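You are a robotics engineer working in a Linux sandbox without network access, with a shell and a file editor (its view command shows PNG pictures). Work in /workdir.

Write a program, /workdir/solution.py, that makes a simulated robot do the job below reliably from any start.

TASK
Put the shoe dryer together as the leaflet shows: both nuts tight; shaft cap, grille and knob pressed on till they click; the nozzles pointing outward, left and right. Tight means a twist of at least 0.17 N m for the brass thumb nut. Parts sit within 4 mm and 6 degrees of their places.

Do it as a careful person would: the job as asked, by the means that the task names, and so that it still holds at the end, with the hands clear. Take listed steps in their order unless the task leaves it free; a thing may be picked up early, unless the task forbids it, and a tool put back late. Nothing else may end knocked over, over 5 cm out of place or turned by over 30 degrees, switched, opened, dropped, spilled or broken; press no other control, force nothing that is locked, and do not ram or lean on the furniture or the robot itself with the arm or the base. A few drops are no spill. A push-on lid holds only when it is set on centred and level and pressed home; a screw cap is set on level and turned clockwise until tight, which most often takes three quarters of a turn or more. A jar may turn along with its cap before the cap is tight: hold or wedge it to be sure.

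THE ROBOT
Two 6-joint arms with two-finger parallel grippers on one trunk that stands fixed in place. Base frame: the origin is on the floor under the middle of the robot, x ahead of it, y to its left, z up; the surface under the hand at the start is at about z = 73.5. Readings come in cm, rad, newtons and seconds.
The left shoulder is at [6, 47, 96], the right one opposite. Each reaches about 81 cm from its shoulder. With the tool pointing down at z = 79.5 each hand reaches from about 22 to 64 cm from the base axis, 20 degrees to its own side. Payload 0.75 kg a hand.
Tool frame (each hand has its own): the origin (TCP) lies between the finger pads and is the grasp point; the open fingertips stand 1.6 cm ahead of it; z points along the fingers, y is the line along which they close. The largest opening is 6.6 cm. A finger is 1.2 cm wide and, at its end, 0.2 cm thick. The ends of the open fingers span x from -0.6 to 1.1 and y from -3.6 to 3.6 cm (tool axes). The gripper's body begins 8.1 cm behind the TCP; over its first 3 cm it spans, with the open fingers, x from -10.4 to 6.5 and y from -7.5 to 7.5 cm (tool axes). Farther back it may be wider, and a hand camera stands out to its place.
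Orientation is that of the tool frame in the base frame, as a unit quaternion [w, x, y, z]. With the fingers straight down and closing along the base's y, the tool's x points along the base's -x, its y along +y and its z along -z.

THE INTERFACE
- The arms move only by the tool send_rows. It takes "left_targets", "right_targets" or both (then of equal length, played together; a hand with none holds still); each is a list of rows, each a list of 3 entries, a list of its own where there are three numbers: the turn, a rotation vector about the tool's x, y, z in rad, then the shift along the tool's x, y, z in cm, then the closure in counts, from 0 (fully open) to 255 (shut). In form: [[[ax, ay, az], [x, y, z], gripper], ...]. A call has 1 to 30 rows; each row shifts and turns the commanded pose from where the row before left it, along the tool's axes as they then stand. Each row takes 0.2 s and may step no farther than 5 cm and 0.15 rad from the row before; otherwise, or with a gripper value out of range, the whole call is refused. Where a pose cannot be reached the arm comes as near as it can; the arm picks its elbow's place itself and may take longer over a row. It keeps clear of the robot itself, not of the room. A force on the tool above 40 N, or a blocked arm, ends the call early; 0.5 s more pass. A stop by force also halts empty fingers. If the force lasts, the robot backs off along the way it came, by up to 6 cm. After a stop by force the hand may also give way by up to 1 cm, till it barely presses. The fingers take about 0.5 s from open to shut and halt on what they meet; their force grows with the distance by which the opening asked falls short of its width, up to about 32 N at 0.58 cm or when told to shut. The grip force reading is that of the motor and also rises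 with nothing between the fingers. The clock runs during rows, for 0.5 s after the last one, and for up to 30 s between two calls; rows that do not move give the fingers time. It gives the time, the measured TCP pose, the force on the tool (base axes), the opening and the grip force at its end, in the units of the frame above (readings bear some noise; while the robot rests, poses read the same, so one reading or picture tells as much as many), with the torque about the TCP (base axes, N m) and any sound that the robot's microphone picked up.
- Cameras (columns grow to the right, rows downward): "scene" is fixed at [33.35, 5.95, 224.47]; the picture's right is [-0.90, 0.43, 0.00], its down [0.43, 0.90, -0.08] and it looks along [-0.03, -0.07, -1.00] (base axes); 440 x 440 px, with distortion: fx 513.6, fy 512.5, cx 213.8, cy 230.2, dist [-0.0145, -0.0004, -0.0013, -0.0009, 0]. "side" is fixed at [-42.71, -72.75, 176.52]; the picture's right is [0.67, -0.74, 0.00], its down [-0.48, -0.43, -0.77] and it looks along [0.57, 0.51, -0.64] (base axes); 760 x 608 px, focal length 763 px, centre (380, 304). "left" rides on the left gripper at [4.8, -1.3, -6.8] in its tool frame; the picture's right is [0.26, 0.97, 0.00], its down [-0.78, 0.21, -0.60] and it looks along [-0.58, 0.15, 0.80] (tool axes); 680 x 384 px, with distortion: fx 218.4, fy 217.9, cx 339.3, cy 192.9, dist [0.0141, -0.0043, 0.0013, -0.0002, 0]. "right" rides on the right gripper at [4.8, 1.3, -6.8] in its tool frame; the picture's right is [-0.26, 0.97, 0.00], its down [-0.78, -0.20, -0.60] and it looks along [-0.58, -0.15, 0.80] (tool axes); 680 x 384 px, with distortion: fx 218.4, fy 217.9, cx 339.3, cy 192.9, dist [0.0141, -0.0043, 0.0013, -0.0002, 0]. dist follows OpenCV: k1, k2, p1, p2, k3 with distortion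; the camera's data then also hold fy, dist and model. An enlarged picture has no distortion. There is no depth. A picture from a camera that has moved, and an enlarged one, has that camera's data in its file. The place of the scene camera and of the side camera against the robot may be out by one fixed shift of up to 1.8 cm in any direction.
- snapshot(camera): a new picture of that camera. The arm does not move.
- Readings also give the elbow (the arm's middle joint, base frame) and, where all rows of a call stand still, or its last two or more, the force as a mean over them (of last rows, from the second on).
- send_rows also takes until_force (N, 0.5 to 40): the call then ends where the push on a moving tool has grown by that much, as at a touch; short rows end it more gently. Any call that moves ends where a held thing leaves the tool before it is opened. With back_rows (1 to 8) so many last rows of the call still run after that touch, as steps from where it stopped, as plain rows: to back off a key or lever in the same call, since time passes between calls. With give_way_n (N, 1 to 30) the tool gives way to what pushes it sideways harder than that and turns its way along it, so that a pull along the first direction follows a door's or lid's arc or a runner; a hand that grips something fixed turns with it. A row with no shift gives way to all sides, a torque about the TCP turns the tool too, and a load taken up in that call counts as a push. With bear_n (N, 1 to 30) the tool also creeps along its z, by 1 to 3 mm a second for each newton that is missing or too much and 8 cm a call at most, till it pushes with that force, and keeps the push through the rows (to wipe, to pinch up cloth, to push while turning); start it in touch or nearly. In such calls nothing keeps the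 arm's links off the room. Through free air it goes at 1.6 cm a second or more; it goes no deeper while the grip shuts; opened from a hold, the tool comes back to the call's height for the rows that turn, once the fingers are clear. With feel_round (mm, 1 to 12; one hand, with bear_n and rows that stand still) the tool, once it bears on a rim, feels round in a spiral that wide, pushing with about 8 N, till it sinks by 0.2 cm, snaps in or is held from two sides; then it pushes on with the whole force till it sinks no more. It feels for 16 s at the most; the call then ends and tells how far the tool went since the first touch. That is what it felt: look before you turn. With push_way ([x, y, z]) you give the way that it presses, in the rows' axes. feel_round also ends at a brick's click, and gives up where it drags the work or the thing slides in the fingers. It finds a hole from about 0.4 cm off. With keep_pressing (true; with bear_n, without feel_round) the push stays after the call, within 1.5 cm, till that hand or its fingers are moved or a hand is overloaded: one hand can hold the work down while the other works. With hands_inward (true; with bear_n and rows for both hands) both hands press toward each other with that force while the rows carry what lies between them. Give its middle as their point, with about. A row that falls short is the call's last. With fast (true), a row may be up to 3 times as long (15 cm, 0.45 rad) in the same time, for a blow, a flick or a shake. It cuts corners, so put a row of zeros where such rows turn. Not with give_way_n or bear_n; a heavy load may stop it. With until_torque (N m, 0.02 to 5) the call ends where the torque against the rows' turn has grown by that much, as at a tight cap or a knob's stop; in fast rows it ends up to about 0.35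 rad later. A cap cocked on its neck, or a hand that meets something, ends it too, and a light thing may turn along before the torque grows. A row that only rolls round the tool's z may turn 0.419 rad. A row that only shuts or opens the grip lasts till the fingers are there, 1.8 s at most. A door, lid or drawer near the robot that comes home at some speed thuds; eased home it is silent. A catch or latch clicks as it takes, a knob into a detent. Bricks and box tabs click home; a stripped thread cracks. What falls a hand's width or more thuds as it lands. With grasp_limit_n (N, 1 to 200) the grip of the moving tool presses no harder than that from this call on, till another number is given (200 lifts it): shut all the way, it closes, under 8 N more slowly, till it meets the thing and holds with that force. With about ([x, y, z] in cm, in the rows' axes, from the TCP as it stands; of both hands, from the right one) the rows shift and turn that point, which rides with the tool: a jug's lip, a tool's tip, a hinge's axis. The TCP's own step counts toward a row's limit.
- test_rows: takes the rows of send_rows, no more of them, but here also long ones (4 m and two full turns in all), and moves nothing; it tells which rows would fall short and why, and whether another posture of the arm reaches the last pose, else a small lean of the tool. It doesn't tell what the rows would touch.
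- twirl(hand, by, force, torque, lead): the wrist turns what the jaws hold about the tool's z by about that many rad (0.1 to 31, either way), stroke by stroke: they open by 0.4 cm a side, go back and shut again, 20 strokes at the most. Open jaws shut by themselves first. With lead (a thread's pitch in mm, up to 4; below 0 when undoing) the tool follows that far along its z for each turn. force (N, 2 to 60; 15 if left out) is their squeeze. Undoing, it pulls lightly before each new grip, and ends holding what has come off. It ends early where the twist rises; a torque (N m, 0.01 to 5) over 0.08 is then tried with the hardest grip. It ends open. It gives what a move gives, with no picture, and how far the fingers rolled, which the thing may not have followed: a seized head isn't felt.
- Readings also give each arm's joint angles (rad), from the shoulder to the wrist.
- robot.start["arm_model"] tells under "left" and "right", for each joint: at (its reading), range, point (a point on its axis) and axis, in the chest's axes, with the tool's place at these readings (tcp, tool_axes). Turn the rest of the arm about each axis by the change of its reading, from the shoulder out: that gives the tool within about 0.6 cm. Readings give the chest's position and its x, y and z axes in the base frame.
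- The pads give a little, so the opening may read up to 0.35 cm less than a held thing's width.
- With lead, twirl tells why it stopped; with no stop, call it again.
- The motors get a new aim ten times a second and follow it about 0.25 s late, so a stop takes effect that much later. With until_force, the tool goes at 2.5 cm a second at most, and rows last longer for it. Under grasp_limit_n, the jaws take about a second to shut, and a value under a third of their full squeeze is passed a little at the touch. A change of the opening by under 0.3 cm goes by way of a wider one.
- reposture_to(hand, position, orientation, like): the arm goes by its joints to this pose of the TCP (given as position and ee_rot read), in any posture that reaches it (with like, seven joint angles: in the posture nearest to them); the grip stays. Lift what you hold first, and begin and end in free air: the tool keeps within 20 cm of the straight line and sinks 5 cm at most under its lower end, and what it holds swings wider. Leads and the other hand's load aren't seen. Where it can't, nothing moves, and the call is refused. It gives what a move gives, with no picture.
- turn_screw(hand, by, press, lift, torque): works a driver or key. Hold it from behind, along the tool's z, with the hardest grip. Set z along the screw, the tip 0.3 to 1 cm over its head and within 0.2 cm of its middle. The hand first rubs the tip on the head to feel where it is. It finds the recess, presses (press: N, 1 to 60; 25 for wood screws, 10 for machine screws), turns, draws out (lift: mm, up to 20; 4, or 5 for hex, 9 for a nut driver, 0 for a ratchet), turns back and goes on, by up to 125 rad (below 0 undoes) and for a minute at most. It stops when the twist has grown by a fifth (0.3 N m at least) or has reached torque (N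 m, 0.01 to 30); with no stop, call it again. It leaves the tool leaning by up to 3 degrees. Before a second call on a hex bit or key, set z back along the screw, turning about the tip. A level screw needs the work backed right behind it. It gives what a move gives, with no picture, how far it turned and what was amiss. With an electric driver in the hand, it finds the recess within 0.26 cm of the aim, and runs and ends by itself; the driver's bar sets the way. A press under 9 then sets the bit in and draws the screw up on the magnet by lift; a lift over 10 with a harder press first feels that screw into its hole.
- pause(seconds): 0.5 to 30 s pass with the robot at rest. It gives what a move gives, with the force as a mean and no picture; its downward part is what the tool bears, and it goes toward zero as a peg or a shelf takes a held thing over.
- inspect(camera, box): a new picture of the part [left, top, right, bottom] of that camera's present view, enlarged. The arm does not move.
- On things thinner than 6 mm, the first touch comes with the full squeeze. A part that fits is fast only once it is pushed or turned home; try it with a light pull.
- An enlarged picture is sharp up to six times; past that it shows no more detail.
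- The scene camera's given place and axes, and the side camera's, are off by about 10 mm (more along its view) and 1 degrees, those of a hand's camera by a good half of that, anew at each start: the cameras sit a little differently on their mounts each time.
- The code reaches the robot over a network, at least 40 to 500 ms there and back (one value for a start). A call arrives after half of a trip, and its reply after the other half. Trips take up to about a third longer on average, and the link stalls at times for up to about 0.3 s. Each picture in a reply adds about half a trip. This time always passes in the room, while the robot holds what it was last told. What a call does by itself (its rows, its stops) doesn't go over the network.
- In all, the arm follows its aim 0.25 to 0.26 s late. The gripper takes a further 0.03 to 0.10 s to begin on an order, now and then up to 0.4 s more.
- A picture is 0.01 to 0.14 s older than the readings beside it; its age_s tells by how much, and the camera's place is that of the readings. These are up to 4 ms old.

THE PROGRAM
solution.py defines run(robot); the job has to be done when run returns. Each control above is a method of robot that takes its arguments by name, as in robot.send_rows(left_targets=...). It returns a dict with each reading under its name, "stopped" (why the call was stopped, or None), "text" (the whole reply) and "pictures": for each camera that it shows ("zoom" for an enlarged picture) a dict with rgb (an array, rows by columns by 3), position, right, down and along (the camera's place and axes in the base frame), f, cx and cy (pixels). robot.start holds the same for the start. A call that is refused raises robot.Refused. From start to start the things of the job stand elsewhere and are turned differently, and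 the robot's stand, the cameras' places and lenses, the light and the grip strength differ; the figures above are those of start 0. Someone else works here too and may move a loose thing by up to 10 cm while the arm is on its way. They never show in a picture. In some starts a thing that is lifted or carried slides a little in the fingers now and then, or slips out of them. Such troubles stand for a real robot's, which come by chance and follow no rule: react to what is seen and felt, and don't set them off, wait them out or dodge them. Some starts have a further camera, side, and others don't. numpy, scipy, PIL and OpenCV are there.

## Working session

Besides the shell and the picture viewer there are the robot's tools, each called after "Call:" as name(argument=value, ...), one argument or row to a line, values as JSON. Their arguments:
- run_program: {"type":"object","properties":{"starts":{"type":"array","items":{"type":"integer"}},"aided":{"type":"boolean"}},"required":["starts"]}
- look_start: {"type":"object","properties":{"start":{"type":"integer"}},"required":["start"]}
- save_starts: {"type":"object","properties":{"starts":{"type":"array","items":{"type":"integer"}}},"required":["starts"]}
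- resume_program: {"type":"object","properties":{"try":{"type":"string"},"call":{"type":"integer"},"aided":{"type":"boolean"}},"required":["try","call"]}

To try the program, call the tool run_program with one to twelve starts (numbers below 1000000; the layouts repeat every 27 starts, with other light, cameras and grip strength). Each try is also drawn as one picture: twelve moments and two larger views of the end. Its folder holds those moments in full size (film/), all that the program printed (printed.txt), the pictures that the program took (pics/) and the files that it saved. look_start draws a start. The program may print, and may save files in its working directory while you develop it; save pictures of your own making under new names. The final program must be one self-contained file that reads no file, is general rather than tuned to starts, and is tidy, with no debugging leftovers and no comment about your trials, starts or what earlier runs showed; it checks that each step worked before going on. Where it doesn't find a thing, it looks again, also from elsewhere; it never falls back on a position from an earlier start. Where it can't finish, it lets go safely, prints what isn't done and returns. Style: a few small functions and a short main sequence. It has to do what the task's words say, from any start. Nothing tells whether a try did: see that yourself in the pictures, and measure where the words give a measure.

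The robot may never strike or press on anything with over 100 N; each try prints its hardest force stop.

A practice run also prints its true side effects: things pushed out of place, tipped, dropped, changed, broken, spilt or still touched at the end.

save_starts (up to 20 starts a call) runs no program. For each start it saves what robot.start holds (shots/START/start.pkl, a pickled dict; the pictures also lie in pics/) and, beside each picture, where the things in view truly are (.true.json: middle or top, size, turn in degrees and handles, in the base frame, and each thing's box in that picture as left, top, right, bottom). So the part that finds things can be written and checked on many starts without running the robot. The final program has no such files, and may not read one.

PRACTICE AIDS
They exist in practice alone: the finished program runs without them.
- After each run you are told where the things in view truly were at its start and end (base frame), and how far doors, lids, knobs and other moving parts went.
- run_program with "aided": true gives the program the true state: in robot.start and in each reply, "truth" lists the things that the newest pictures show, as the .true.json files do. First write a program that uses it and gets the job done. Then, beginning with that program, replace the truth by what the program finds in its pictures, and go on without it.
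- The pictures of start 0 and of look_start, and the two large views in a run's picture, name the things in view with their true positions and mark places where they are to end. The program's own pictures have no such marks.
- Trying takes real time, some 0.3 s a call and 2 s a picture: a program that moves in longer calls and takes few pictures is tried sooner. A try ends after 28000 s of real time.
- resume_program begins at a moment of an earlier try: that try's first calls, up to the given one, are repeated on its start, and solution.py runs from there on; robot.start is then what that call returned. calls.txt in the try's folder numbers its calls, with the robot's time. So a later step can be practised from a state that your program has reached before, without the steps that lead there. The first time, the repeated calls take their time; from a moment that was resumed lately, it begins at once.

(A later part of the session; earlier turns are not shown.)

```bash
cd /workdir && cat src/j_hands.py src/k_job.py
```

```text
# ---------------------------------------------------------------- picking up and putting on

def unspun(kind, T, like):
    """A round thing's pose T, turned about its axis to be nearest to another."""
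    return pose(T[:3, 3], between(like[:3, 2], T[:3, 2]) @ like[:3, :3]) if kind in ROUND else T


def hover_over(thing, tool):
    """The tool drawn back till its fingertips are clear of the thing."""
    return backed(tool, 3.6 - carry(inv(tool) @ thing.T, thing.shape.corners)[:, 2].min())


def track(cell, arm, thing, reach, tilt=0.7, guesses=()):
    """Measure a resting thing's pose from close by; tell whether it was seen."""
    view = cell.screened(arm.look(thing.middle(), thing.shape.radius + reach), thing)
    tilt, fits = 8 if thing.kind == "nozzle" else tilt, []
    nearer = unit(view.eye - thing.middle())
    for T in [*guesses, thing.T, shifted(thing.T, 0.7 * nearer), shifted(thing.T, -0.7 * nearer)]:
        fits.append(locate(thing.shape, [view], T, doubt((2, 2, 0.3), (tilt, tilt, 15)), reach))
        if fits[-1].score > 0.55 and len(fits) > len(guesses):
            break
    fit = max(fits, key=lambda fit: fit.score * (fit.count >= 40))
    print("  track", thing.kind, round(fit.score, 2), fit.count, offset(fit.T, thing.T)[:3], offset(fit.T, thing.T)[3:] / DEG)  #dbg
    show(view, (thing.shape, fit.T))  #dbg
    if fit.score < 0.37 or fit.count < 40:
        return False
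    thing.T = unspun(thing.kind, fit.T, thing.T)
    return True


def check_hold(arm, view=None, reach=0.6):
    """Measure how the load sits in the fingers."""
    thing, axes = arm.load, arm.tool()[:3, :3]
    view = view or arm.look(thing.middle(), thing.shape.radius + 0.6)
    fit = locate(thing.shape, [view], thing.T, doubt((0.4, 0.15, 0.3), (2, 5, 3), axes), reach)
    if fit.score < 0.45:
        slid = [locate(thing.shape, [view], T, doubt((1, 0.15, 1), (2, 15, 5), axes), 1.5)
                for a in (0, -15, 15) for T in [nudged(thing.T, np.r_[0, 0, 0, a * DEG * axes[:, 1]], carry(arm.tool(), UP))]]
        fit = max([fit] + slid, key=lambda f: f.score * min(1, f.count / (fit.count + 1)) + 0.08 * (f is fit))
    print("  hold", round(fit.score, 2), fit.count, arm.width, offset(inv(arm.tool()) @ fit.T, arm.held) * np.r_[1, 1, 1, [1 / DEG] * 3])  #dbg
    show(view, (thing.shape, fit.T))  #dbg
    if fit.score > 0.3:
        thing.T = unspun(thing.kind, fit.T, thing.T)
        arm.held = inv(arm.tool()) @ thing.T


def roomy_opening(cell, thing, tool, slacks):
    """The widest of these openings for which there is room round a thing."""
    terrain, tool = cell.bench.terrain(thing), shifted(tool, 0.4 * UP)
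    widths = [opening(thing.kind, slack) for slack in slacks]
    return max((w for w in widths if terrain.clearance(carry(tool, hand_points(w))) >= 0.4), default=opening(thing.kind))


def reach_for(cell, arm, thing, tool):
    """Bring the open fingers round a thing, watching it on the way."""
    grip, tilt = inv(thing.T) @ tool, 5 if cell.bench.on_housing(thing) else 0.7
    arm.closure = closure_for(roomy_opening(cell, thing, tool, (1.1, 1.45, 1.8)))
    cell.travel(arm, shifted(hover_over(thing, tool), UP))
    for look, reach in enumerate((2.0, 1.0, 0.6, 0.6)):
        before = thing.middle()
        if not track(cell, arm, thing, reach, tilt):
            cell.bench.ghosts.append(thing)
            raise Trouble(f"the {thing.kind} is not where it was", thing)
        arm.glide(hover_over(thing, thing.T @ grip))
        if look and norm(thing.middle() - before) < 0.3:
            break
    arm.glide(backed(thing.T @ grip, 1.4), 1.0, until_force=12)
    if arm.ease(thing.T @ grip, 8) > 0.6:
        arm.glide(hover_over(thing, arm.tool()), 1.0)
        raise Trouble(f"the fingers do not get round the {thing.kind}")
    print("  at pick", offset(arm.tool(), thing.T @ grip)[:3])  #dbg


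def pick(cell, move):
    arm, thing = cell.use(move.side), move.thing
    reach_for(cell, arm, thing, move.pick)
    arm.load, arm.held = thing, inv(arm.tool()) @ thing.T
    arm.grip(0)
    arm.follow(cell.rising(arm, arm.tool(), 4))
    check_hold(arm)
    return arm


def tool_for(cell, arm, goal):
    """The tool's pose that brings the load to the goal, in the handiest of its like turns."""
    kind = arm.load.kind
    turns = range(0, 360, 6) if kind in ROUND else [0, 180] if kind == "filter" else [0]
    tools = np.array([goal @ flat(0, 0, 0, a * DEG) @ inv(arm.held) for a in turns])
    for terrain, lift in ((cell.bench.terrain(arm.load), 0), (cell.bench.terrain(arm.load), 0.8), (None, 0.8)):
        cost = efforts(arm.chain, tools + pose(lift * UP) - np.eye(4), terrain, opening(kind))
        if cost.min() < np.inf:
            return tools[cost.argmin()]
    return tools[norm(arm.chain.wrist(tools), axis=1).argmin()]


def goal_for(cell, slot, like):
    """The slot's pose, in the one of its equal turns that is nearest to another pose."""
    goals = [cell.bench.housing.T @ slot.place @ flat(0, 0, 0, a) for a in (0, math.pi * (slot.kind == "filter"))]
    return unspun(slot.kind, min(goals, key=lambda T: norm(T - like)), like)


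def sight_seat(cell, arm, slot):
    """The slot's pose and the load's, measured in one enlarged view."""
    goal = goal_for(cell, slot, arm.load.T)
    rim = shifted(goal, UP * (slot.rim - slot.place[2, 3]))[:3, 3]
    view = arm.look((rim + arm.load.middle()) / 2, arm.load.shape.radius + 1.5 + norm(rim - arm.load.middle()) / 2)
    check_hold(arm, view, 0.3)
    if slot.kind == "nozzle":
        base = min((t for t in cell.bench.things if t.slot and "tube" in t.kind), key=lambda t: norm(t.T[:2, 3] - goal[:2, 3]))
        shape, view, unsure, reach = base.shape, cell.screened(view, base), doubt((0.4, 0.4, 0.15), 0.7), 0.8
    else:
        base, (shape, view), unsure, reach = cell.bench.housing, cell.landmark(view), doubt((0.15, 0.15, 0.05), 0.2), 0.3
    fit = locate(shape, [view], base.T, unsure, reach)
    seen = unspun(base.kind, fit.T, base.T) @ inv(base.T) @ goal if fit.score > 0.3 else goal
    print("  seat", round(fit.score, 2), fit.count, offset(seen, goal)[:3], "load off", offset(arm.load.T, seen) * np.r_[1, 1, 1, [1 / DEG] * 3])  #dbg
    show(view, (shape, fit.T))  #dbg
    return seen


def creep(arm, goal, lift):
    """Lower the load in small steps, steering it over its seat and feeling round; tell whether it went in."""
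    calm, touches, arm.snapped = arm.force[2], 0, False
    for k in range(45):
        miss, push = offset(goal, arm.load.T), arm.force[2] - calm
        height = -miss[2] - lift
        print("     ", k, -miss[:2], round(height, 2), arm.force, miss[3:] / DEG)  #dbg
        if arm.snapped or height < -0.35 or touches > (16 if lift > 0.5 else 5):
            break
        touches += touches > 0 or push > 3 and height < 0.4
        aside = min(0.06 + 0.01 * touches, 0.2) * (touches > 2) * np.array([math.cos(0.7 * touches), math.sin(0.7 * touches)])
        sink = -max(0.14, 0.3 * height) if push < 3.5 else 0.05 * (push > 8)
        arm.nudge(np.r_[0.7 * (miss[:2] + aside), sink, 0.3 * miss[3:]], arm.load.T[:3, 3])
    return arm.snapped or height < (-0.2 if lift > 0.5 else 0.2)


def press(arm, goal, lift):
    """Push the load down till it clicks or sits; tell whether it is in."""
    thing = arm.load
    if not arm.snapped and lift > 0.5:
        arm.ease(shifted(goal, -0.3 * UP) @ inv(arm.held), 6)
    for force in range(6, 36 if thing.kind in SNAPPING else 12, 2):
        if arm.snapped or thing.kind not in SNAPPING and thing.T[2, 3] < goal[2, 3] + 0.25 + 0.6 * (thing.kind == "nut"):
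            break
        arm.bear(force * UP, arm.held[:3, 3])
        print("   press", force, offset(arm.load.T, goal)[:3], arm.force, arm.lag / DEG)  #dbg
    if thing.kind in SNAPPING:
        thing.fast = arm.snapped
        return thing.fast
    check_hold(arm)
    print("   in", offset(arm.load.T, goal)[:3])  #dbg
    return thing.T[2, 3] < goal[2, 3] + lift - 0.45


def let_go(cell, arm):
    """Open as wide as there is room, and draw back."""
    thing, arm.load = arm.load, None
    arm.relax()
    arm.grip(roomy_opening(cell, thing, arm.tool(), (1.1, 1.5, 2.0, 2.6)))
    arm.glide(hover_over(thing, arm.tool()), 1.0)


def put_down(cell, arm, goal):
    thing, tool = arm.load, tool_for(cell, arm, goal)
    goal = tool @ arm.held
    cell.travel(arm, shifted(tool, 3 * UP))
    check_hold(arm)
    arm.glide(shifted(goal, UP) @ inv(arm.held), 1.0, until_force=10)
    if arm.ease(shifted(goal, -0.8 * UP) @ inv(arm.held), 4) > 1.8:
        raise Trouble(f"something keeps the {thing.kind} off the table")
    let_go(cell, arm)
    if not track(cell, arm, thing, 1.5):
        raise Trouble(f"the {thing.kind} did not stay where it was put", thing)


def insert(cell, arm, slot):
    """Bring the load to its slot and put it in."""
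    lift = slot.rim - slot.place[2, 3]
    cell.travel(arm, shifted(tool_for(cell, arm, cell.bench.housing.T @ slot.place), UP * (lift + 3)))
    for _ in range(3):
        cell.sight_housing(arm)
        arm.glide(shifted(sight_seat(cell, arm, slot), UP * (lift + 0.8)) @ inv(arm.held), 0.7)
        goal = sight_seat(cell, arm, slot)
        cell.calibration.doubt_housing(0.1, 0.2 * DEG)
        if creep(arm, goal, lift) and press(arm, goal, lift):
            return
        arm.glide(shifted(arm.tool(), UP * (goal[2, 3] + lift + 3 - arm.load.T[2, 3])), 0.7)
    raise Trouble(f"the {slot.kind} does not go in")


def confirm(cell, arm, thing, slot):
    """Look at a thing that should be in its slot, and note it as fitted if it is; tell whether it was seen."""
    before = thing.T
    cell.sight_housing(arm)
    goal = goal_for(cell, slot, before)
    if not thing.fast and not track(cell, arm, thing, 1.0, 4, [goal]):
        return False
    miss = offset(thing.T, goal_for(cell, slot, thing.T), thing.shape.middle)
    print("  FINAL", thing.kind, thing.fast, miss * np.r_[1, 1, 1, [1 / DEG] * 3])  #dbg
    sits = norm(miss[:2]) < 0.8 and miss[2] < (1.05 if slot.kind == "nut" else 0.5) and abs(miss[3:]).max() < 4.5 * DEG
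    if thing.fast or sits and slot.kind not in SNAPPING:
        thing.slot, thing.T = slot, goal_for(cell, slot, thing.T)
    return True


def mount(cell, arm, slot):
    """Fit the load into its slot, let go and see that it sits."""
    thing = arm.load
    insert(cell, arm, slot)
    let_go(cell, arm)
    if not confirm(cell, arm, thing, slot):
        raise Trouble(f"the {thing.kind} is not to be seen in its place", thing)
    if not thing.slot:
        raise Trouble(f"the {thing.kind} does not sit right")


def run_down(cell, arm, nut, grip, angle):
    """Spin a nut down its stud in long strokes with a light grip, till it resists."""
    first = arm.q[5]
    for _ in range(math.ceil(44 / angle)):
        arm.grip(2.1)
        arm.nudge(np.array([0, 0, -0.1, 0, 0, 0]), nut.middle())
        stopped = arm.spin(angle, until_torque=0.1)
        print("   stroke", arm.q[5], arm.force, arm.reply[arm.side + "_moment"], arm.width, str(stopped)[:60])  #dbg
        arm.grip(3.8)
        arm.spin(first - arm.q[5])
        if not track(cell, arm, nut, 0.5):
            raise Trouble("the nut is not on its stud", nut)
        print("   nut", offset(nut.T, goal_for(cell, nut.slot, nut.T))[:3], "tool", offset(arm.tool(), shifted(grip, nut.T[:3, 3]))[:3])  #dbg
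        if norm((arm.tool() - grip)[:3, 3] - nut.T[:3, 3]) > 0.2:
            arm.ease(shifted(grip, nut.T[:3, 3]), 8)
        if stopped:
            return


def tighten(cell, nut):
    """Run a nut down and twist it tight."""
    nut.T = shifted(goal_for(cell, nut.slot, nut.T), 0.5 * UP)
    cost, side, tool, angle = cell.bench.strokes(nut.T, cell.bench.terrain(nut))
    if cost == np.inf:
        raise Trouble("no hand gets over the nut")
    arm, grip = cell.use(side), shifted(tool, -nut.T[:3, 3])
    print("TIGHTEN", side, round(cost, 1), angle, tool[:3, 2])  #dbg
    reach_for(cell, arm, nut, tool)
    run_down(cell, arm, nut, grip, angle)
    arm.spin(angle / 3)
    for _ in range(6):
        arm.note(cell.robot.twirl(hand=side, by=3, lead=1.0, torque=0.25))
        print("   twirl", arm.reply["stopped"], arm.reply.get("fingers rolled"), arm.q[5], arm.width, (arm.tool()[:3, 3] - nut.T[:3, 3]))  #dbg
        if arm.reply["stopped"]:
            break
    tight, arm.lag = "twist" in (arm.reply["stopped"] or ""), np.zeros(6)
    arm.grip(4.4)
    arm.glide(hover_over(nut, arm.tool()), 1.0)
    cell.calibration.doubt_housing(0.3, 1 * DEG)
    cell.sight_housing(arm)
    seat = goal_for(cell, nut.slot, nut.T)
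    if not track(cell, arm, nut, 1.0, 0.7, [seat]):
        raise Trouble("the nut is not on its stud", nut)
    print("  TIGHT", tight, offset(nut.T, seat)[:3])  #dbg
    nut.fast, nut.T = tight and nut.T[2, 3] < seat[2, 3] + 0.35, seat
    if not nut.fast:
        raise Trouble("the nut is not tight yet")


def tug(cell, site):
    """Slide the housing to the site by one of its walls."""
    housing, move = cell.bench.housing, cell.bench.tugs(site, cell.bench.terrain())
    if move.cost == np.inf:
        raise Trouble("no hand gets at the housing's wall")
    arm, grip = cell.use(move.side), inv(housing.T) @ move.pick
    arm.closure = closure_for(2.2)
    cell.travel(arm, backed(move.pick, 5))
    cell.sight_housing(arm)
    arm.glide(backed(housing.T @ grip, 3))
    if arm.ease(housing.T @ grip, 8) < 0.7:
        arm.grip(0)
        grip = inv(housing.T) @ arm.tool()
        arm.glide(site @ grip, 1.0)
        print("  tugged", offset(arm.tool(), site @ grip) * np.r_[1, 1, 1, [1 / DEG] * 3], arm.force, arm.reply["stopped"])  #dbg
        arm.relax()
        cell.calibration.doubt_housing(1.5, 6 * DEG, arm.tool() @ inv(grip))
        cell.shift_housing(cell.calibration.housing())
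        arm.grip(2.2)
    arm.glide(backed(arm.tool(), 5))
    cell.study_housing(move.side, 1, 5)


# ---------------------------------------------------------------- the job

def carry_out(cell, move):
    if move.cost == np.inf:
        raise Trouble("there is no way to get at the part")
    print("MOVE", move.thing.kind, move.side, bool(move.slot), round(move.cost, 1), move.pick[:3, 3], move.pick[:3, 2], move.goal[:3, 3])  #dbg
    if move.slot and move.slot.kind == "lid":
        arm = cell.use(move.side)
        cell.travel(arm, shifted(move.goal @ inv(move.thing.T) @ move.pick, 5 * UP))
        cell.sight_housing(arm)
    arm = pick(cell, move)
    if move.slot:
        mount(cell, arm, move.slot)
    else:
        put_down(cell, arm, move.goal)


def free_hands(cell):
    """Set down whatever is held."""
    for arm in cell.arms.values():
        if arm.load:
            put_down(cell, arm, cell.bench.parking(arm.load, arm.chain, arm.held))
        elif arm.width < 1.5:
            arm.grip(1.8)


def look_for_lost(cell, thing, slot):
    """Look from close by for a thing that was lost over the housing: in its slot, then beside it."""
    bench, place = cell.bench, thing.middle()
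    level = FEET + (DECK if bench.fitted(SLOTS["lid"][0]) else RIM if thing.kind == "lid" else 0.55)
    thing.slot = None
    if slot and slot.kind == thing.kind:
        thing.T = goal_for(cell, slot, thing.T)
        arm = cell.peer(thing.middle(), np.array([6, 9, 13]) + thing.shape.radius)
        if confirm(cell, arm, thing, slot):
            return bench.things.append(thing)
    place[2] = TABLE + level
    cell.scan(cell.peer(place, (14, 18, 24)), thing.kind, (bench.housing.middle(), 15), level)


def recover(cell, lost, slot):
    """After trouble: empty the hands, and find out where everything is."""
    free_hands(cell)
    while lost:
        thing = lost.pop()
        if thing in cell.bench.things:
            cell.bench.things.remove(thing)
        if box_gaps(cell.bench.housing.T, thing.middle()[None, :2])[0] < 2 and thing.T[2, 3] > TABLE + 0.3:
            look_for_lost(cell, thing, slot)
    cell.take_stock()


def persist(cell, step, done, slot=None):
    """Repeat a step till it is done."""
    troubles, lost, shaken = 0, [], False
    for _ in range(20):
        try:
            if shaken:
                recover(cell, lost, slot)
            if done():
                return
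            shaken = False
            step()
        except Trouble as trouble:
            print("Trouble:", trouble)
            troubles, shaken = troubles + 1, True
            lost += [trouble.lost] if trouble.lost else []
            cell.bench.failed += [cell.arms[cell.busy].tool()] if cell.busy else []
            if troubles > 6:
                raise
    raise Trouble("the parts keep being in each other's way")


def bring_in_reach(cell):
    """Clear a way and slide the housing to where the arms can do every step."""
    bench = cell.bench
    for kind in GRIPS:
        for _ in range(bench.missing(kind)):
            cell.search(kind)
    site = bench.best_site()
    bench.reserved = bench.swept(site)
    print("SITE", bench.housing.T[:3, 3], site[:3, 3])  #dbg

    def step():
        way = [thing for thing in bench.loose() if bench.in_path(site, carry(thing.T, thing.shape.corners))]
        carry_out(cell, cheapest(bench.aside(thing, []) for thing in way)) if way else tug(cell, site)

    persist(cell, step, lambda: norm((bench.housing.T - site)[:2, 3]) < 1.5)
    bench.reserved = []


def is_done(bench, slot):
    thing = bench.fitted(slot)
    return thing is not None and (thing.fast or slot.kind != "nut")


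def fill(cell, slot):
    def step():
        if cell.bench.fitted(slot):
            return tighten(cell, cell.bench.fitted(slot))
        if not cell.bench.loose(slot.kind):
            cell.search(slot.kind)
        move = cell.bench.next_move(slot)
        carry_out(cell, move)
        if move.slot is not slot:
            move.thing.slot = None

    persist(cell, step, lambda: is_done(cell.bench, slot), slot)
    print("== done", slot.kind, "call", cell.robot.n, "cpu", round(time.process_time()), "wall", round(time.time() - T0))  #dbg


def review(cell):
    """See from above that no nozzle has been brushed since it was put on; look closer at any that seems so."""
    bench, view = cell.bench, cell.overview()
    housing = cell.fit_housing(view, (2,)).T
    for slot in SLOTS["nozzle"]:
        nozzle, T = bench.fitted(slot), housing @ slot.place
        view.blockers = [hull for thing in bench.things if thing is not nozzle for hull in thing.hulls()]
        fit = locate(nozzle.shape, [view], T, doubt((1, 1, 0.1), (1, 1, 15)), 1.0)
        print("  REVIEW", round(fit.score, 2), offset(fit.T, T) * np.r_[1, 1, 1, [1 / DEG] * 3])  #dbg
        if fit.score < 0.25 or abs(offset(fit.T, T)[5]) > 4 * DEG:
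            bench.things.remove(nozzle)
            look_for_lost(cell, nozzle, slot)
            fill(cell, slot)


def stand_down(cell):
    """Leave the hands empty and clear, as far as that can be done."""
    for step in (free_hands, free_hands, lambda cell: cell.use(None)):
        try:
            step(cell)
        except (Trouble, cell.robot.Refused) as trouble:
            print("Trouble:", trouble)


def run(robot):
    cell = Cell(robot)
    try:
        cell.calibrate()
        cell.take_stock()
        save(cell, "survey")  #dbg
        bring_in_reach(cell)
        for slots in SLOTS.values():
            for slot in cell.bench.in_order(slots):
                fill(cell, slot)
        review(cell)
    except (Trouble, robot.Refused) as trouble:
        print("Stopped:", trouble)
    stand_down(cell)
    undone = [slot.kind for slot in ALL_SLOTS if not is_done(cell.bench, slot)]
    print("Not done: " + ", ".join(undone) if undone else "The shoe dryer is put together.")
```

```bash
cd /workdir; cat exp/common.py exp/full.py; cat lg; cat st.py; ls runs
```

```text
import pickle,sys,os
np.set_printoptions(precision=2,suppress=True,linewidth=200)
SHOWN=[0]; CALLS=[0]; TRUTH={}; AUDITS=[0]
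NAMES={'dryer housing':'housing','dryer lid':'lid','yellow fan wheel':'fan','red shaft cap':'cap','blue filter':'filter','green charcoal pot':'pot','long air tube':'long tube','short air tube':'short tube','orange nozzle':'nozzle'}
def audit(cell,view):
    n=cell.robot.n; tr={(t['name'],)+tuple(np.round(t['centre'])):t for k in range(n-9,n+1) for t in TRUTH.get(k,[])}
    for t in tr.values():
        k=NAMES.get(t['name']); c=np.array(t['centre'])
        if k:
            d=min([norm((x.middle()-c)[:2]) for x in cell.bench.all(k)],default=99)
            if d>(1.2 if k!='nozzle' else 1.8 if t.get('tilt',0)<5 else 3.5): print('  AUDIT',k,c,t.get('tilt',0),round(d,1))
    if AUDITS[0]<3: pickle.dump(dict(pic=view.dump,camera=view.camera,truth=list(tr.values()),start={k:v for k,v in cell.robot.start.items() if k!='pictures'}),open('over%d.pkl'%AUDITS[0],'wb'))
    AUDITS[0]+=1; show(view,*[(t.shape,t.T) for t in cell.bench.things])
def show(view,*fits):
    im=(255*(view.rgb[:,:,::-1]/255.)**0.7).astype('u1').copy()
    for shape,T in fits:
        rows=view.visible(shape,T,3000)
        if len(rows):
            _,at,n=view.project(rows,T); d,s=view.nearest_edges(at,n,rows[:,6],3)
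            for a,dd,ss in zip(at,d,s): cv2.circle(im,tuple(np.round(a*4).astype(int)),3,(0,255,0) if abs(dd)<1.5 and ss>.25 else (0,0,255),-1,cv2.LINE_AA,2)
    os.makedirs('o',exist_ok=True); cv2.imwrite('o/%03d.jpg'%SHOWN[0],im); print('     [o%03d] c%d'%(SHOWN[0],CALLS[0])); SHOWN[0]+=1
class Counted:
    def __init__(s,robot,n=0): s.r,s.n,s.start,s.Refused=robot,n,robot.start,robot.Refused
    def __getattr__(s,k):
        f=getattr(s.r,k)
        def g(**kw):
            s.n+=1; CALLS[0]=s.n; r=f(**kw); s.last=r
            for t in r.get('truth',[]): TRUTH.setdefault(s.n,[]).append(t)
            for l in r['text'].splitlines():
                if any(w in l.lower() for w in('sound','click','heard','thud','short','crack')): print('    TEXT',s.n,l[:300])
            return r
        return g
def save(cell,tag):
    b=cell.bench; slots=[s for v in SLOTS.values() for s in v]
    st=dict(n=cell.robot.n,start=cell.robot.start,cal=(cell.calibration.state,cell.calibration.cover),busy=cell.busy,ground=b.ground,table=b.table,
      things=[(t.kind,t.T,[i for i,s in enumerate(slots) if s is t.slot]) for t in b.things],
      stiction={s:a.stiction for s,a in cell.arms.items()},arms={s:(a.lag,a.closure,b.things.index(a.load) if a.load else None,a.held,a.reply) for s,a in cell.arms.items()})
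    import gzip; pickle.dump(st,gzip.open(f'st_{tag}.pkl','wb',1)); print('== saved',tag,'call',cell.robot.n,flush=True)
def restore(robot,f):
    import gzip; st=pickle.load(gzip.open(f)); robot=Counted(robot,st['n']); robot.start=st['start']; cell=Cell(robot); b=cell.bench; slots=[s for v in SLOTS.values() for s in v]
    cell.calibration.state,cell.calibration.cover=st['cal']; cell.busy,b.ground,b.table=st['busy'],st['ground'],st['table']
    for k,T,i in st['things']: b.things.append(Thing(k,T)); b.things[-1].slot=slots[i[0]] if i else None
    for s,(lag,cl,ld,held,reply) in st['arms'].items():
        a=cell.arms[s]; a.lag,a.closure,a.load,a.held=lag,cl,None if ld is None else b.things[ld],held; a.note(reply)
        if 'stiction' in st: a.stiction=st['stiction'][s]
    return cell
def logged(f):
    def run(robot):
        sys.stdout=open('log.txt','w',buffering=1)
        try: f(robot)
        except Exception:
            import traceback; traceback.print_exc(file=sys.stdout)
        finally: sys.stdout.close(); sys.stdout=sys.__stdout__
    return run
def brief(r): return ' | '.join(l for l in r['text'].splitlines() if not any(l.startswith(w) for w in('left_pos','right_pos','left_ee','right_ee','chest','left_joint','right_joint','left_elbow','right_elbow','left_mean','right_mean','left_grasp','right_grasp')))
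START=int(os.getcwd().split('start')[-1]) if 'start' in os.getcwd() else -1
import time
T0=time.time(); _run=run
@logged
def run(robot): _run(Counted(robot))
#!/bin/bash
# lg [run-number] [extra exclude pattern]: short log
d=$(ls -d runs/${1:-}* | tail -1); echo $d
grep -v "\[o[0-9]\|hold\|travel\|found\|fingers 0\|^      [0-9] .*\] 0\.[2-9]${2:+\\|$2}" $d/log.txt | cut -c1-150
import sys,glob,re,collections
res=collections.defaultdict(list)
for f in sorted(sum((glob.glob(f'runs/{a}*/log.txt') for a in sys.argv[1:]),[])):
    kind=None; att=None
    for l in open(f):
        if l.startswith('MOVE'): kind=re.match(r'MOVE (.*?) (left|right)',l)[1]; att=[]; res[kind].append(att)
        m=re.match(r'      (\d+) \[',l)
        if m and att is not None:
            if m[1]=='0': att.append(0)
            att[-1]+=1
        if l.startswith('Trouble') and att is not None: att.append('T'); att=None
for k,v in res.items(): print(k,' '.join('/'.join(map(str,a)) or '-' for a in v))
003_start2
004_start2
005_start2
006_start2
007_start2
007_start5
007_start7
007_start9
008_start2
008_start9
009_start2
010_start0
010_start1
010_start2
011_start10
011_start11
011_start12
011_start13
011_start14
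011_start3
011_start4
011_start5
011_start6
011_start7
011_start8
011_start9
012_start15
012_start16
012_start17
012_start18
012_start19
012_start20
012_start21
012_start22
012_start23
012_start24
012_start25
012_start26
013_start19
014_start19
015_start19
016_start19
017_start19
018_start19
019_start19
020_start0
020_start19
020_start7
020_start9
021_start19
022_start27
022_start31
022_start35
022_start46
022_start47
022_start53
023_start31
023_start47
024_start47
027_start27
027_start31
027_start46
027_start53
028_start27
028_start31
028_start46
028_start53
```

```bash
cd /workdir && grep -v "\[o[0-9]" runs/022_start53/log.txt | cut -c1-170 | sed -n 60,260p
```

```text
  travel right [ 24. -66. 106.] risk 1.1 31
  travel left [49.49 11.8  80.95] risk 0.9 27
  track fan 0.82 277 [0.21 0.33 0.43] [0.15 0.13 0.  ]
  track fan 0.82 277 [-0.02  0.03 -0.03] [ 0.08  0.   -0.08]
   ease 1.25 left 0.2 [-2.8  2.6  1.6] None
   ease 0.2 left 0.19 [-0.6 -0.4 -2.1] None
  at pick [ 0.05 -0.17 -0.07]
  hold 0.84 241 5.12 [-0.03 -0.07  0.07 -0.3  -0.26  0.27]
  travel left [41.52 -3.39 83.45] risk 0.4 11
  housing 0.62 475 [0.13 0.05 0.29] [ 0.22 -0.27  0.3 ]
  hold 0.79 241 5.12 [-0.01 -0.01  0.01  0.07 -0.04 -0.06]
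  seat 0.66 417 [0.02 0.02 0.08] load off [ 0.14 -0.35  6.28 -0.09 -0.3  -0.05]
  hold 0.88 241 5.12 [-0.01  0.01  0.   -0.1  -0.13  0.09]
  seat 0.61 396 [ 0.07 -0.01  0.13] load off [-0.02 -0.08  3.6  -0.27 -0.48 -0.07]
      0 [-0.02 -0.08] 0.65 [ 0.1 -1.5  1.6] [0.27 0.48 0.07]
      1 [-0.01 -0.01] 0.38 [-0.4 -1.6  1.7] [0.11 0.46 0.05]
      2 [-0.08  0.15] -0.11 [-3.   4.   1.8] [-0.15 -0.1  -0.1 ]
      3 [-0.08  0.14] -0.13 [-2.8  3.6  1.8] [-0.13 -0.27 -0.14]
      4 [-0.03 -0.01] -0.3 [-1.5  0.6  1.2] [ 0.2  -0.22 -0.16]
      5 [-0.05  0.08] -0.63 [-1.9  2.3  0.7] [ 0.11 -0.29 -0.08]
   ease 2.62 left 0.23 [ 1.1 -0.5  1.1] stopped in row 6 (left hand): the force 
   ease 0.23 left 0.24 [ 0.8 -0.1  3.2] None
   ease 0.24 left 0.23 [-1.6  2.2  1.9] stopped in row 1 (left hand): the force 
  hold 0.8 241 5.12 [ 0.01 -0.   -0.02  0.03  0.06 -0.02]
   in [ 0.06  0.03 -0.07]
  housing 0.61 659 [ 0.08 -0.12  0.05] [-0.04  0.03 -0.13]
  track fan 0.83 265 [-0.01 -0.19 -0.03] [0.06 0.18 0.  ]
  FINAL fan False [ 0.04 -0.06  0.03  0.02  0.03 -0.  ]
== done fan call 102 cpu 71 wall 392
MOVE cap left True 3.8 [38.96 10.96 75.57] [-0.25 -0.28 -0.93] [41.7  -3.42 77.7 ]
  travel left [39.76 11.85 79.52] risk 0.7 21
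  track cap 0.74 118 [0.26 0.11 0.23] [-0.15 -0.09 -0.38]
  track cap 0.73 122 [ 0.03 -0.02 -0.05] [-0.07 -0.01 -0.49]
   ease 1.18 left 0.39 [-1.4  1.   1.2] None
   ease 0.39 left 0.11 [ 1.  -0.9  2. ] None
  at pick [ 0.05 -0.04  0.09]
  hold 0.78 52 1.28 [ 0.08  0.07 -0.16  0.49 -1.69 -0.42]
  travel left [41.74 -3.53 83.49] risk 0.9 25
  housing 0.54 477 [-0.11  0.13  0.04] [ 0.51 -0.13 -0.02]
  hold 0.71 50 1.28 [ 0.02 -0.03 -0.    0.66  2.53 -0.59]
  seat 0.65 342 [-0.01 -0.03  0.04] load off [ 0.16 -0.1   4.16  1.72  1.45 -0.01]
  hold 0.7 51 1.28 [ 0.01  0.02  0.01 -0.29  0.51  0.29]
  seat 0.72 221 [0.07 0.02 0.01] load off [-0.13  0.08  1.38  0.45  0.1  -0.01]
      0 [-0.13  0.08] 0.63 [ 0.9 -1.   1.4] [-0.45 -0.1   0.01]
      1 [-0.22  0.17] 0.12 [-2.5  3.1  1.5] [-0.88 -0.37  0.09]
      2 [-0.1  -0.05] 0.1 [-0.5  2.4  0.7] [-0.3  -0.05 -0.  ]
      3 [-0.09 -0.08] -0.02 [-1.7  1.6  1.1] [-0.3  -0.04 -0.01]
      4 [-0.06 -0.11] -0.04 [-0.5  2.1  2.6] [-0.14  0.03  0.05]
      5 [-0.01 -0.11] -0.08 [-2.1  2.4  3.1] [-0.14  0.03  0.05]
      6 [ 0.02 -0.1 ] -0.1 [-2.8  3.4  5.3] [-0.09  0.13  0.04]
      7 [-0.01 -0.05] -0.29 [-0.8 -0.6  1.6] [0.06 0.18 0.03]
      8 [-0.    0.05] -0.5 [-1.4  0.7  1.5] [-0.05 -0.    0.04]
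   ease 0.56 left 0.43 [-1.   0.5  5.7] stopped in row 2 (left hand): the force 
   press 6 [ 0.   -0.05  0.12] [ 0.2 -0.3  6. ] [ 0.16 -0.41  0.74 -0.33  1.23  0.52]
   press 8 [-0.01 -0.05  0.14] [-1.7  2.2  4.4] [ 0.17 -0.25  0.88 -0.36  1.23  0.6 ]
    TEXT 130 heard: snap
   press 10 [-0.08  0.06  0.04] [ 6.5 -8.9  3.9] [ 0.12  0.3   1.29 -0.27  1.84  0.45]
  housing 0.53 487 [ 0.    0.03 -0.05] [ 0.26 -0.28  0.27]
  FINAL cap True [ 0.02  0.06  0.05 -0.01  0.14 -0.  ]
== done cap call 134 cpu 75 wall 455
MOVE filter left True 7.0 [37.38 30.37 79.07] [ 0.23  0.11 -0.97] [37.46 -3.81 74.1 ]
  travel left [36.38 29.87 84.23] risk 0.6 17
  track filter 0.62 175 [ 0.15  0.37 -0.11] [ 0.08 -0.17 -0.21]
  track filter 0.61 168 [0.04 0.06 0.08] [ 0.   -0.17  0.22]
   ease 1.35 left 0.52 [-0.2 -1.2  2.6] None
   ease 0.52 left 0.18 [ 0.6 -0.3 -0.4] None
  at pick [-0.12  0.08 -0.11]
  hold 0.68 99 0.73 [-0.21  0.21 -0.01 -1.05 -1.43 -1.02]
  travel left [37.44 -3.82 84.9 ] risk 0.9 25
  housing 0.61 600 [-0.05 -0.    0.03] [-0.11  0.28 -0.19]
  hold 0.76 100 0.73 [ 0.05 -0.03 -0.03  0.31  0.35  0.28]
  seat 0.61 580 [ 0.02 -0.    0.06] load off [ 0.24  0.49  5.18  1.47 -0.09  0.23]
  hold 0.78 99 0.73 [-0.01  0.   -0.01 -0.06 -0.07  0.15]
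  seat 0.62 545 [0.06 0.03 0.04] load off [-0.01 -0.11  3.97 -0.   -0.03 -0.13]
      0 [-0.01 -0.11] 0.97 [ 1.3 -0.5  1.4] [0.   0.03 0.13]
      1 [-0.04 -0.18] 0.73 [ 0.7 -1.3  0.9] [ 0.09 -0.05  0.13]
      2 [-0.14 -0.01] 0.3 [ 1.5 -1.4  1. ] [-0.   -0.12  0.1 ]
      3 [-0.14  0.04] 0.13 [-1.2  2.1  1.1] [-0.09 -0.19  0.19]
      4 [-0.08  0.12] -0.12 [-2.7  5.5  0.9] [-0.33 -0.27  0.2 ]
      5 [-0.    0.05] -0.19 [-3.5  5.6  1.3] [-0.16 -0.27  0.19]
      6 [ 0.08 -0.09] -0.14 [-2.1  2.7  0.9] [ 0.08 -0.18  0.19]
      7 [ 0.13 -0.08] -0.29 [ 1.5 -1.4  1.2] [ 0.15 -0.07  0.32]
      8 [ 0.12 -0.09] -0.46 [ 1.2 -2.9  1.3] [0.31 0.09 0.2 ]
   ease 2.84 left 0.45 [ 0.9 -0.6  4.6] None
   ease 0.45 left 0.45 [-2.4  4.   6.3] None
   ease 0.45 left 0.45 [-1.7  2.2  8.5] None
   ease 0.45 left 0.4 [-0.5  2.3 13.9] None
  hold 0.56 99 0.73 [-0.08 -0.    0.01  0.18 -0.89  0.53]
   in [ 0.14 -0.21  0.09]
  housing 0.59 572 [ 0.03 -0.06 -0.01] [-0.11  0.17 -0.03]
  track filter 0.81 116 [ 0.03 -0.03 -0.08] [-0.6  -0.3  -0.33]
  FINAL filter False [ 0.16 -0.1   0.05 -1.78 -0.83 -0.47]
== done filter call 169 cpu 79 wall 520
MOVE filter left True 8.1 [38.57 26.06 78.8 ] [ 0.34  0.16 -0.93] [45.81 -2.92 74.1 ]
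  travel left [37.01 25.29 84.11] risk 0.7 19
  track filter 0.81 64 [-0.45  0.6  -0.02] [-0.13 -0.06  1.29]
  track filter 0.65 139 [ 0.48  0.25 -0.11] [-0.07 -0.11 -0.06]
  track filter 0.67 140 [-0.09 -0.05 -0.02] [ 0.01 -0.07  0.11]
   ease 1.57 left 0.19 [-2.8  1.9  1. ] None
  at pick [-0.05  0.1  -0.15]
  hold 0.84 52 0.69 [ 0.07  0.04 -0.   -1.28  0.29 -0.61]
  travel left [45.78 -2.23 84.63] risk 1.7 49
  housing 0.63 559 [ 0.01 -0.1   0.2 ] [-0.08  0.4  -0.11]
  hold 0.83 55 0.69 [-0.05 -0.04 -0.06  0.47 -0.7   0.09]
  seat 0.67 468 [ 0.02 -0.02  0.11] load off [-0.12  0.34  5.36  1.48 -0.58  0.03]
  hold 0.89 54 0.69 [ 0.03 -0.   -0.01  0.11  0.41 -0.11]
  seat 0.68 416 [ 0.03 -0.03  0.09] load off [ 0.05 -0.01  3.79 -0.32  0.1  -0.1 ]
      0 [ 0.05 -0.01] 0.79 [ 0.7 -0.2  0.8] [ 0.32 -0.1   0.1 ]
      1 [ 0.07 -0.  ] 0.5 [0.3 0.1 0.5] [ 0.34 -0.11  0.01]
      2 [0.07 0.03] 0.37 [ 1.5 -0.6  0.6] [ 0.4  -0.05 -0.1 ]
      3 [0.03 0.02] 0.17 [ 2.6 -1.2  1.5] [ 0.32 -0.13 -0.09]
      4 [-0.02  0.1 ] 0.01 [ 1.9 -1.4  1.3] [ 0.31 -0.12 -0.11]
      5 [0.01 0.21] -0.16 [-1.3  2.6  1. ] [-0.17  0.05  0.02]
      6 [-0.08  0.05] -0.54 [-5.   5.2 -0.2] [-0.26 -0.06 -0.04]
   ease 2.76 left 0.26 [-2.   3.   0.3] stopped in row 6 (left hand): the force 
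   ease 0.26 left 0.26 [-1.5  1.6  2.7] stopped in row 1 (left hand): the force 
  hold 0.76 54 0.69 [-0.    0.01 -0.01 -0.14 -0.09 -0.1 ]
   in [-0.01 -0.12 -0.04]
  housing 0.68 465 [ 0.2  -0.25  0.05] [-0.32  0.08 -0.4 ]
  track filter 0.71 115 [ 0.08 -0.02  0.09] [ 1.26  0.95 -0.87]
  FINAL filter False [ 0.02 -0.01  0.14  0.98  1.12 -0.42]
== done filter call 202 cpu 83 wall 598
MOVE pot left True 9.3 [58.62 10.98 77.11] [ 0.4  -0.29 -0.87] [50.97 -2.69 74.25]
  travel left [56.58 12.46 82.47] risk 1.0 30
  track pot 0.57 133 [0.42 0.13 0.07] [-0.31  0.16 12.52]
  track pot 0.56 131 [-0.18  0.1   0.11] [ 0.33 -0.06 -3.11]
   ease 1.4 left 0.17 [-5.1  3.3  1.4] None
  at pick [ 0.05 -0.13  0.09]
  hold 0.59 96 3.81 [-0.01 -0.02  0.01  0.22  0.07 -0.29]
  travel left [51.06 -2.8  81.9 ] risk 0.5 15
  housing 0.71 156 [-0.03  0.1   0.  ] [ 1.36 -0.05 -0.58]
  hold 0.6 99 3.81 [-0.09 -0.06  0.12  0.36 -2.54 -0.43]
  seat 0.66 148 [-0.05 -0.02  0.09] load off [ 0.36  0.19  3.92 -1.11 -2.72 -0.02]
  hold 0.55 100 3.81 [ 0.16  0.01 -0.17 -0.55  1.95  0.7 ]
  seat 0.44 71 [-0.05 -0.04  0.04] load off [-0.4  -0.02  1.57  1.57  2.03  0.03]
      0 [-0.4  -0.02] 0.62 [-4.7  7.   1. ] [-1.57 -2.03 -0.03]
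      1 [-0.19 -0.12] 0.49 [-1.9  2.4  1.9] [-1.18 -1.73  0.05]
      2 [-0.14  0.06] -0.26 [ 3.8 -4.4  0.6] [-1.05 -1.5   0.13]
      3 [-0.03  0.06] -0.66 [ 3.8 -3.8 -1.1] [-0.75 -1.08  0.16]
   ease 0.58 left 0.4 [-3.9  6.2 -0.4] stopped in row 2 (left hand): the force 
  hold 0.37 102 3.8 [ 0.03 -0.02 -0.03 -0.1  -0.27  0.13]
   in [0.07 0.14 0.08]
  housing 0.55 154 [-0.04  0.08  0.03] [ 1.42  0.03 -0.04]
  track pot 0.69 115 [-0.07 -0.05 -0.  ] [-0.16  2.43  0.07]
  FINAL pot False [ 0.04 -0.03  0.11  0.47  2.11  0.  ]
== done pot call 228 cpu 88 wall 657
MOVE pot left True 3.3 [30.47 27.28 76.95] [-0.11 -0.05 -0.99] [32.7  -4.61 74.25]
  travel left [30.97 27.5  82.43] risk 0.8 23
  track pot 0.7 132 [0.57 0.03 0.17] [-0.1  -0.62  0.04]
  track pot 0.73 131 [-0.09  0.04  0.07] [-0.12 -0.01 -0.57]
   ease 1.27 left 0.08 [ 0.9 -0.3  1.4] None
  at pick [ 0.04  0.03 -0.06]
  hold 0.67 98 3.8 [-0.07  0.05  0.01 -0.29 -0.32 -0.08]
  travel left [32.25 -4.64 81.6 ] risk 1.2 36
  housing 0.55 256 [-0.03  0.09 -0.15] [0.61 0.22 0.02]
  hold 0.77 98 3.81 [ 0.   -0.01  0.01  0.56  0.6   0.15]
  seat 0.51 175 [ 0.03 -0.05  0.04] load off [ 0.15  0.25  2.86  1.84 -0.9   0.05]
  hold 0.8 97 3.81 [-0.   -0.01 -0.    0.12 -0.03  0.03]
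  seat 0.51 133 [ 0.03 -0.01 -0.02] load off [-0.12  0.01  1.68  0.23  0.55  0.03]
      0 [-0.12  0.01] 0.73 [ 4.1 -8.6 -2.4] [-0.23 -0.55 -0.03]
      1 [-0.09  0.01] 0.77 [ 1.3 -3.8 -1.7] [-0.11 -0.55 -0.03]
      2 [ 0.   -0.11] 0.82 [ 1.4 -2.9 -1.1] [ 0.22 -0.42 -0.01]
      3 [ 0.07 -0.07] 0.47 [ 3.3 -7.3 -1.6] [ 0.32 -0.18  0.2 ]
      4 [ 0.04 -0.01] 0.32 [ 3.4 -6.6 -2.2] [ 0.33 -0.19 -0.04]
      5 [ 0.05 -0.01] 0.29 [ 3.  -5.9 -1.7] [ 0.32 -0.07 -0.05]
      6 [0.06 0.1 ] 0.15 [ 2.9 -6.  -1.4] [ 0.08  0.26 -0.07]
      7 [0.02 0.04] 0.17 [ 0.7 -2.1 -1.2] [ 0.07  0.37 -0.06]
      8 [-0.07 -0.16] 0.32 [-1.4  4.6 -1.4] [ 0.54  0.16 -0.15]
      9 [-0.08 -0.19] 0.37 [-2.1  2.9 -1.1] [ 0.54  0.15 -0.15]
      10 [-0.02 -0.2 ] 0.46 [-2.1  3.1 -0.3] [0.51 0.28 0.43]
      11 [ 0.09 -0.07] 0.33 [ 1.3 -3.7 -0.8] [0.4  0.28 0.41]
      12 [ 0.17 -0.05] 0.33 [ 0.1 -1.8 -0.4] [ 0.42  0.39 -0.04]
      13 [ 0.16 -0.02] 0.33 [-0.6  0.2 -0.1] [ 0.3   0.38 -0.05]
      14 [0.1  0.09] 0.2 [ 2.3 -3.9  0.7] [ 0.19  0.27 -0.06]
      15 [-0.04 -0.01] 0.19 [ 0.2 -3.3 -0.6] [ 0.19  0.26 -0.06]
      16 [-0.17 -0.11] 0.36 [-3.8  6.   0.5] [ 0.43  0.04 -0.16]
      17 [-0.17 -0.12] 0.37 [-1.7  2.6  0.3] [ 0.43  0.04 -0.16]
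      18 [-0.09 -0.13] 0.37 [ 0.4 -1.9  0.9] [ 0.43  0.04 -0.15]
      19 [-0.06 -0.03] 0.06 [ 0.1 -1.9  0.3] [ 0.54  0.05 -0.17]
      20 [-0.05  0.05] -0.04 [-1.6  4.9  0.6] [ 0.31 -0.06 -0.07]
      21 [ 0.07 -0.13] -0.21 [-2.1  4.5  0.2] [ 0.06 -0.06  0.52]
      22 [ 0.12 -0.12] -0.21 [-2.2  3.1  1.1] [0.06 0.05 0.4 ]
      23 [ 0.13 -0.1 ] -0.25 [ 0.  -0.6  1.7] [ 0.08  0.15 -0.06]
      24 [0.05 0.06] -0.58 [ 1.2 -3.1  0.5] [-0.15  0.15  0.02]
   ease 0.67 left 0.4 [-0.8  0.   1.3] None
   ease 0.4 left 0.35 [0.2 2.2 0. ] stopped in row 1 (left hand): the force 
  hold 0.69 97 3.81 [ 0.03 -0.01 -0.01  0.15  0.3   0.04]
   in [ 0.09 -0.08  0.04]
  housing 0.54 247 [ 0.15 -0.38 -0.08] [-0.22 -0.33  1.06]
  track pot 0.72 133 [ 0.08 -0.43 -0.14] [ 0.79 -0.33 -0.05]
  FINAL pot False [ 0.    0.01 -0.11  0.76 -0.79  0.  ]
== done pot call 277 cpu 93 wall 752
MOVE lid left True 2.1 [53.03 34.84 75.09] [ 0.03  0.12 -0.99] [41.99 -3.99 79.7 ]
  travel left [40.81  0.83 86.31] risk 0.2 5
  housing 0.58 641 [0.06 0.06 0.05] [ 0.32 -0.06  0.12]
  travel left [52.86 34.14 81.96] risk 0.4 11
  track lid 0.79 452 [0.4  0.21 0.27] [-0.16 -0.33  0.33]
  track lid 0.76 502 [-0.02 -0.02  0.03] [-0.05 -0.   -0.05]
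   ease 1.65 left 0.16 [-5.   2.2  3.1] None
  at pick [-0.06  0.15 -0.01]
  hold 0.77 332 5.09 [ 0.1  -0.09  0.04  0.16 -0.21  0.12]
```

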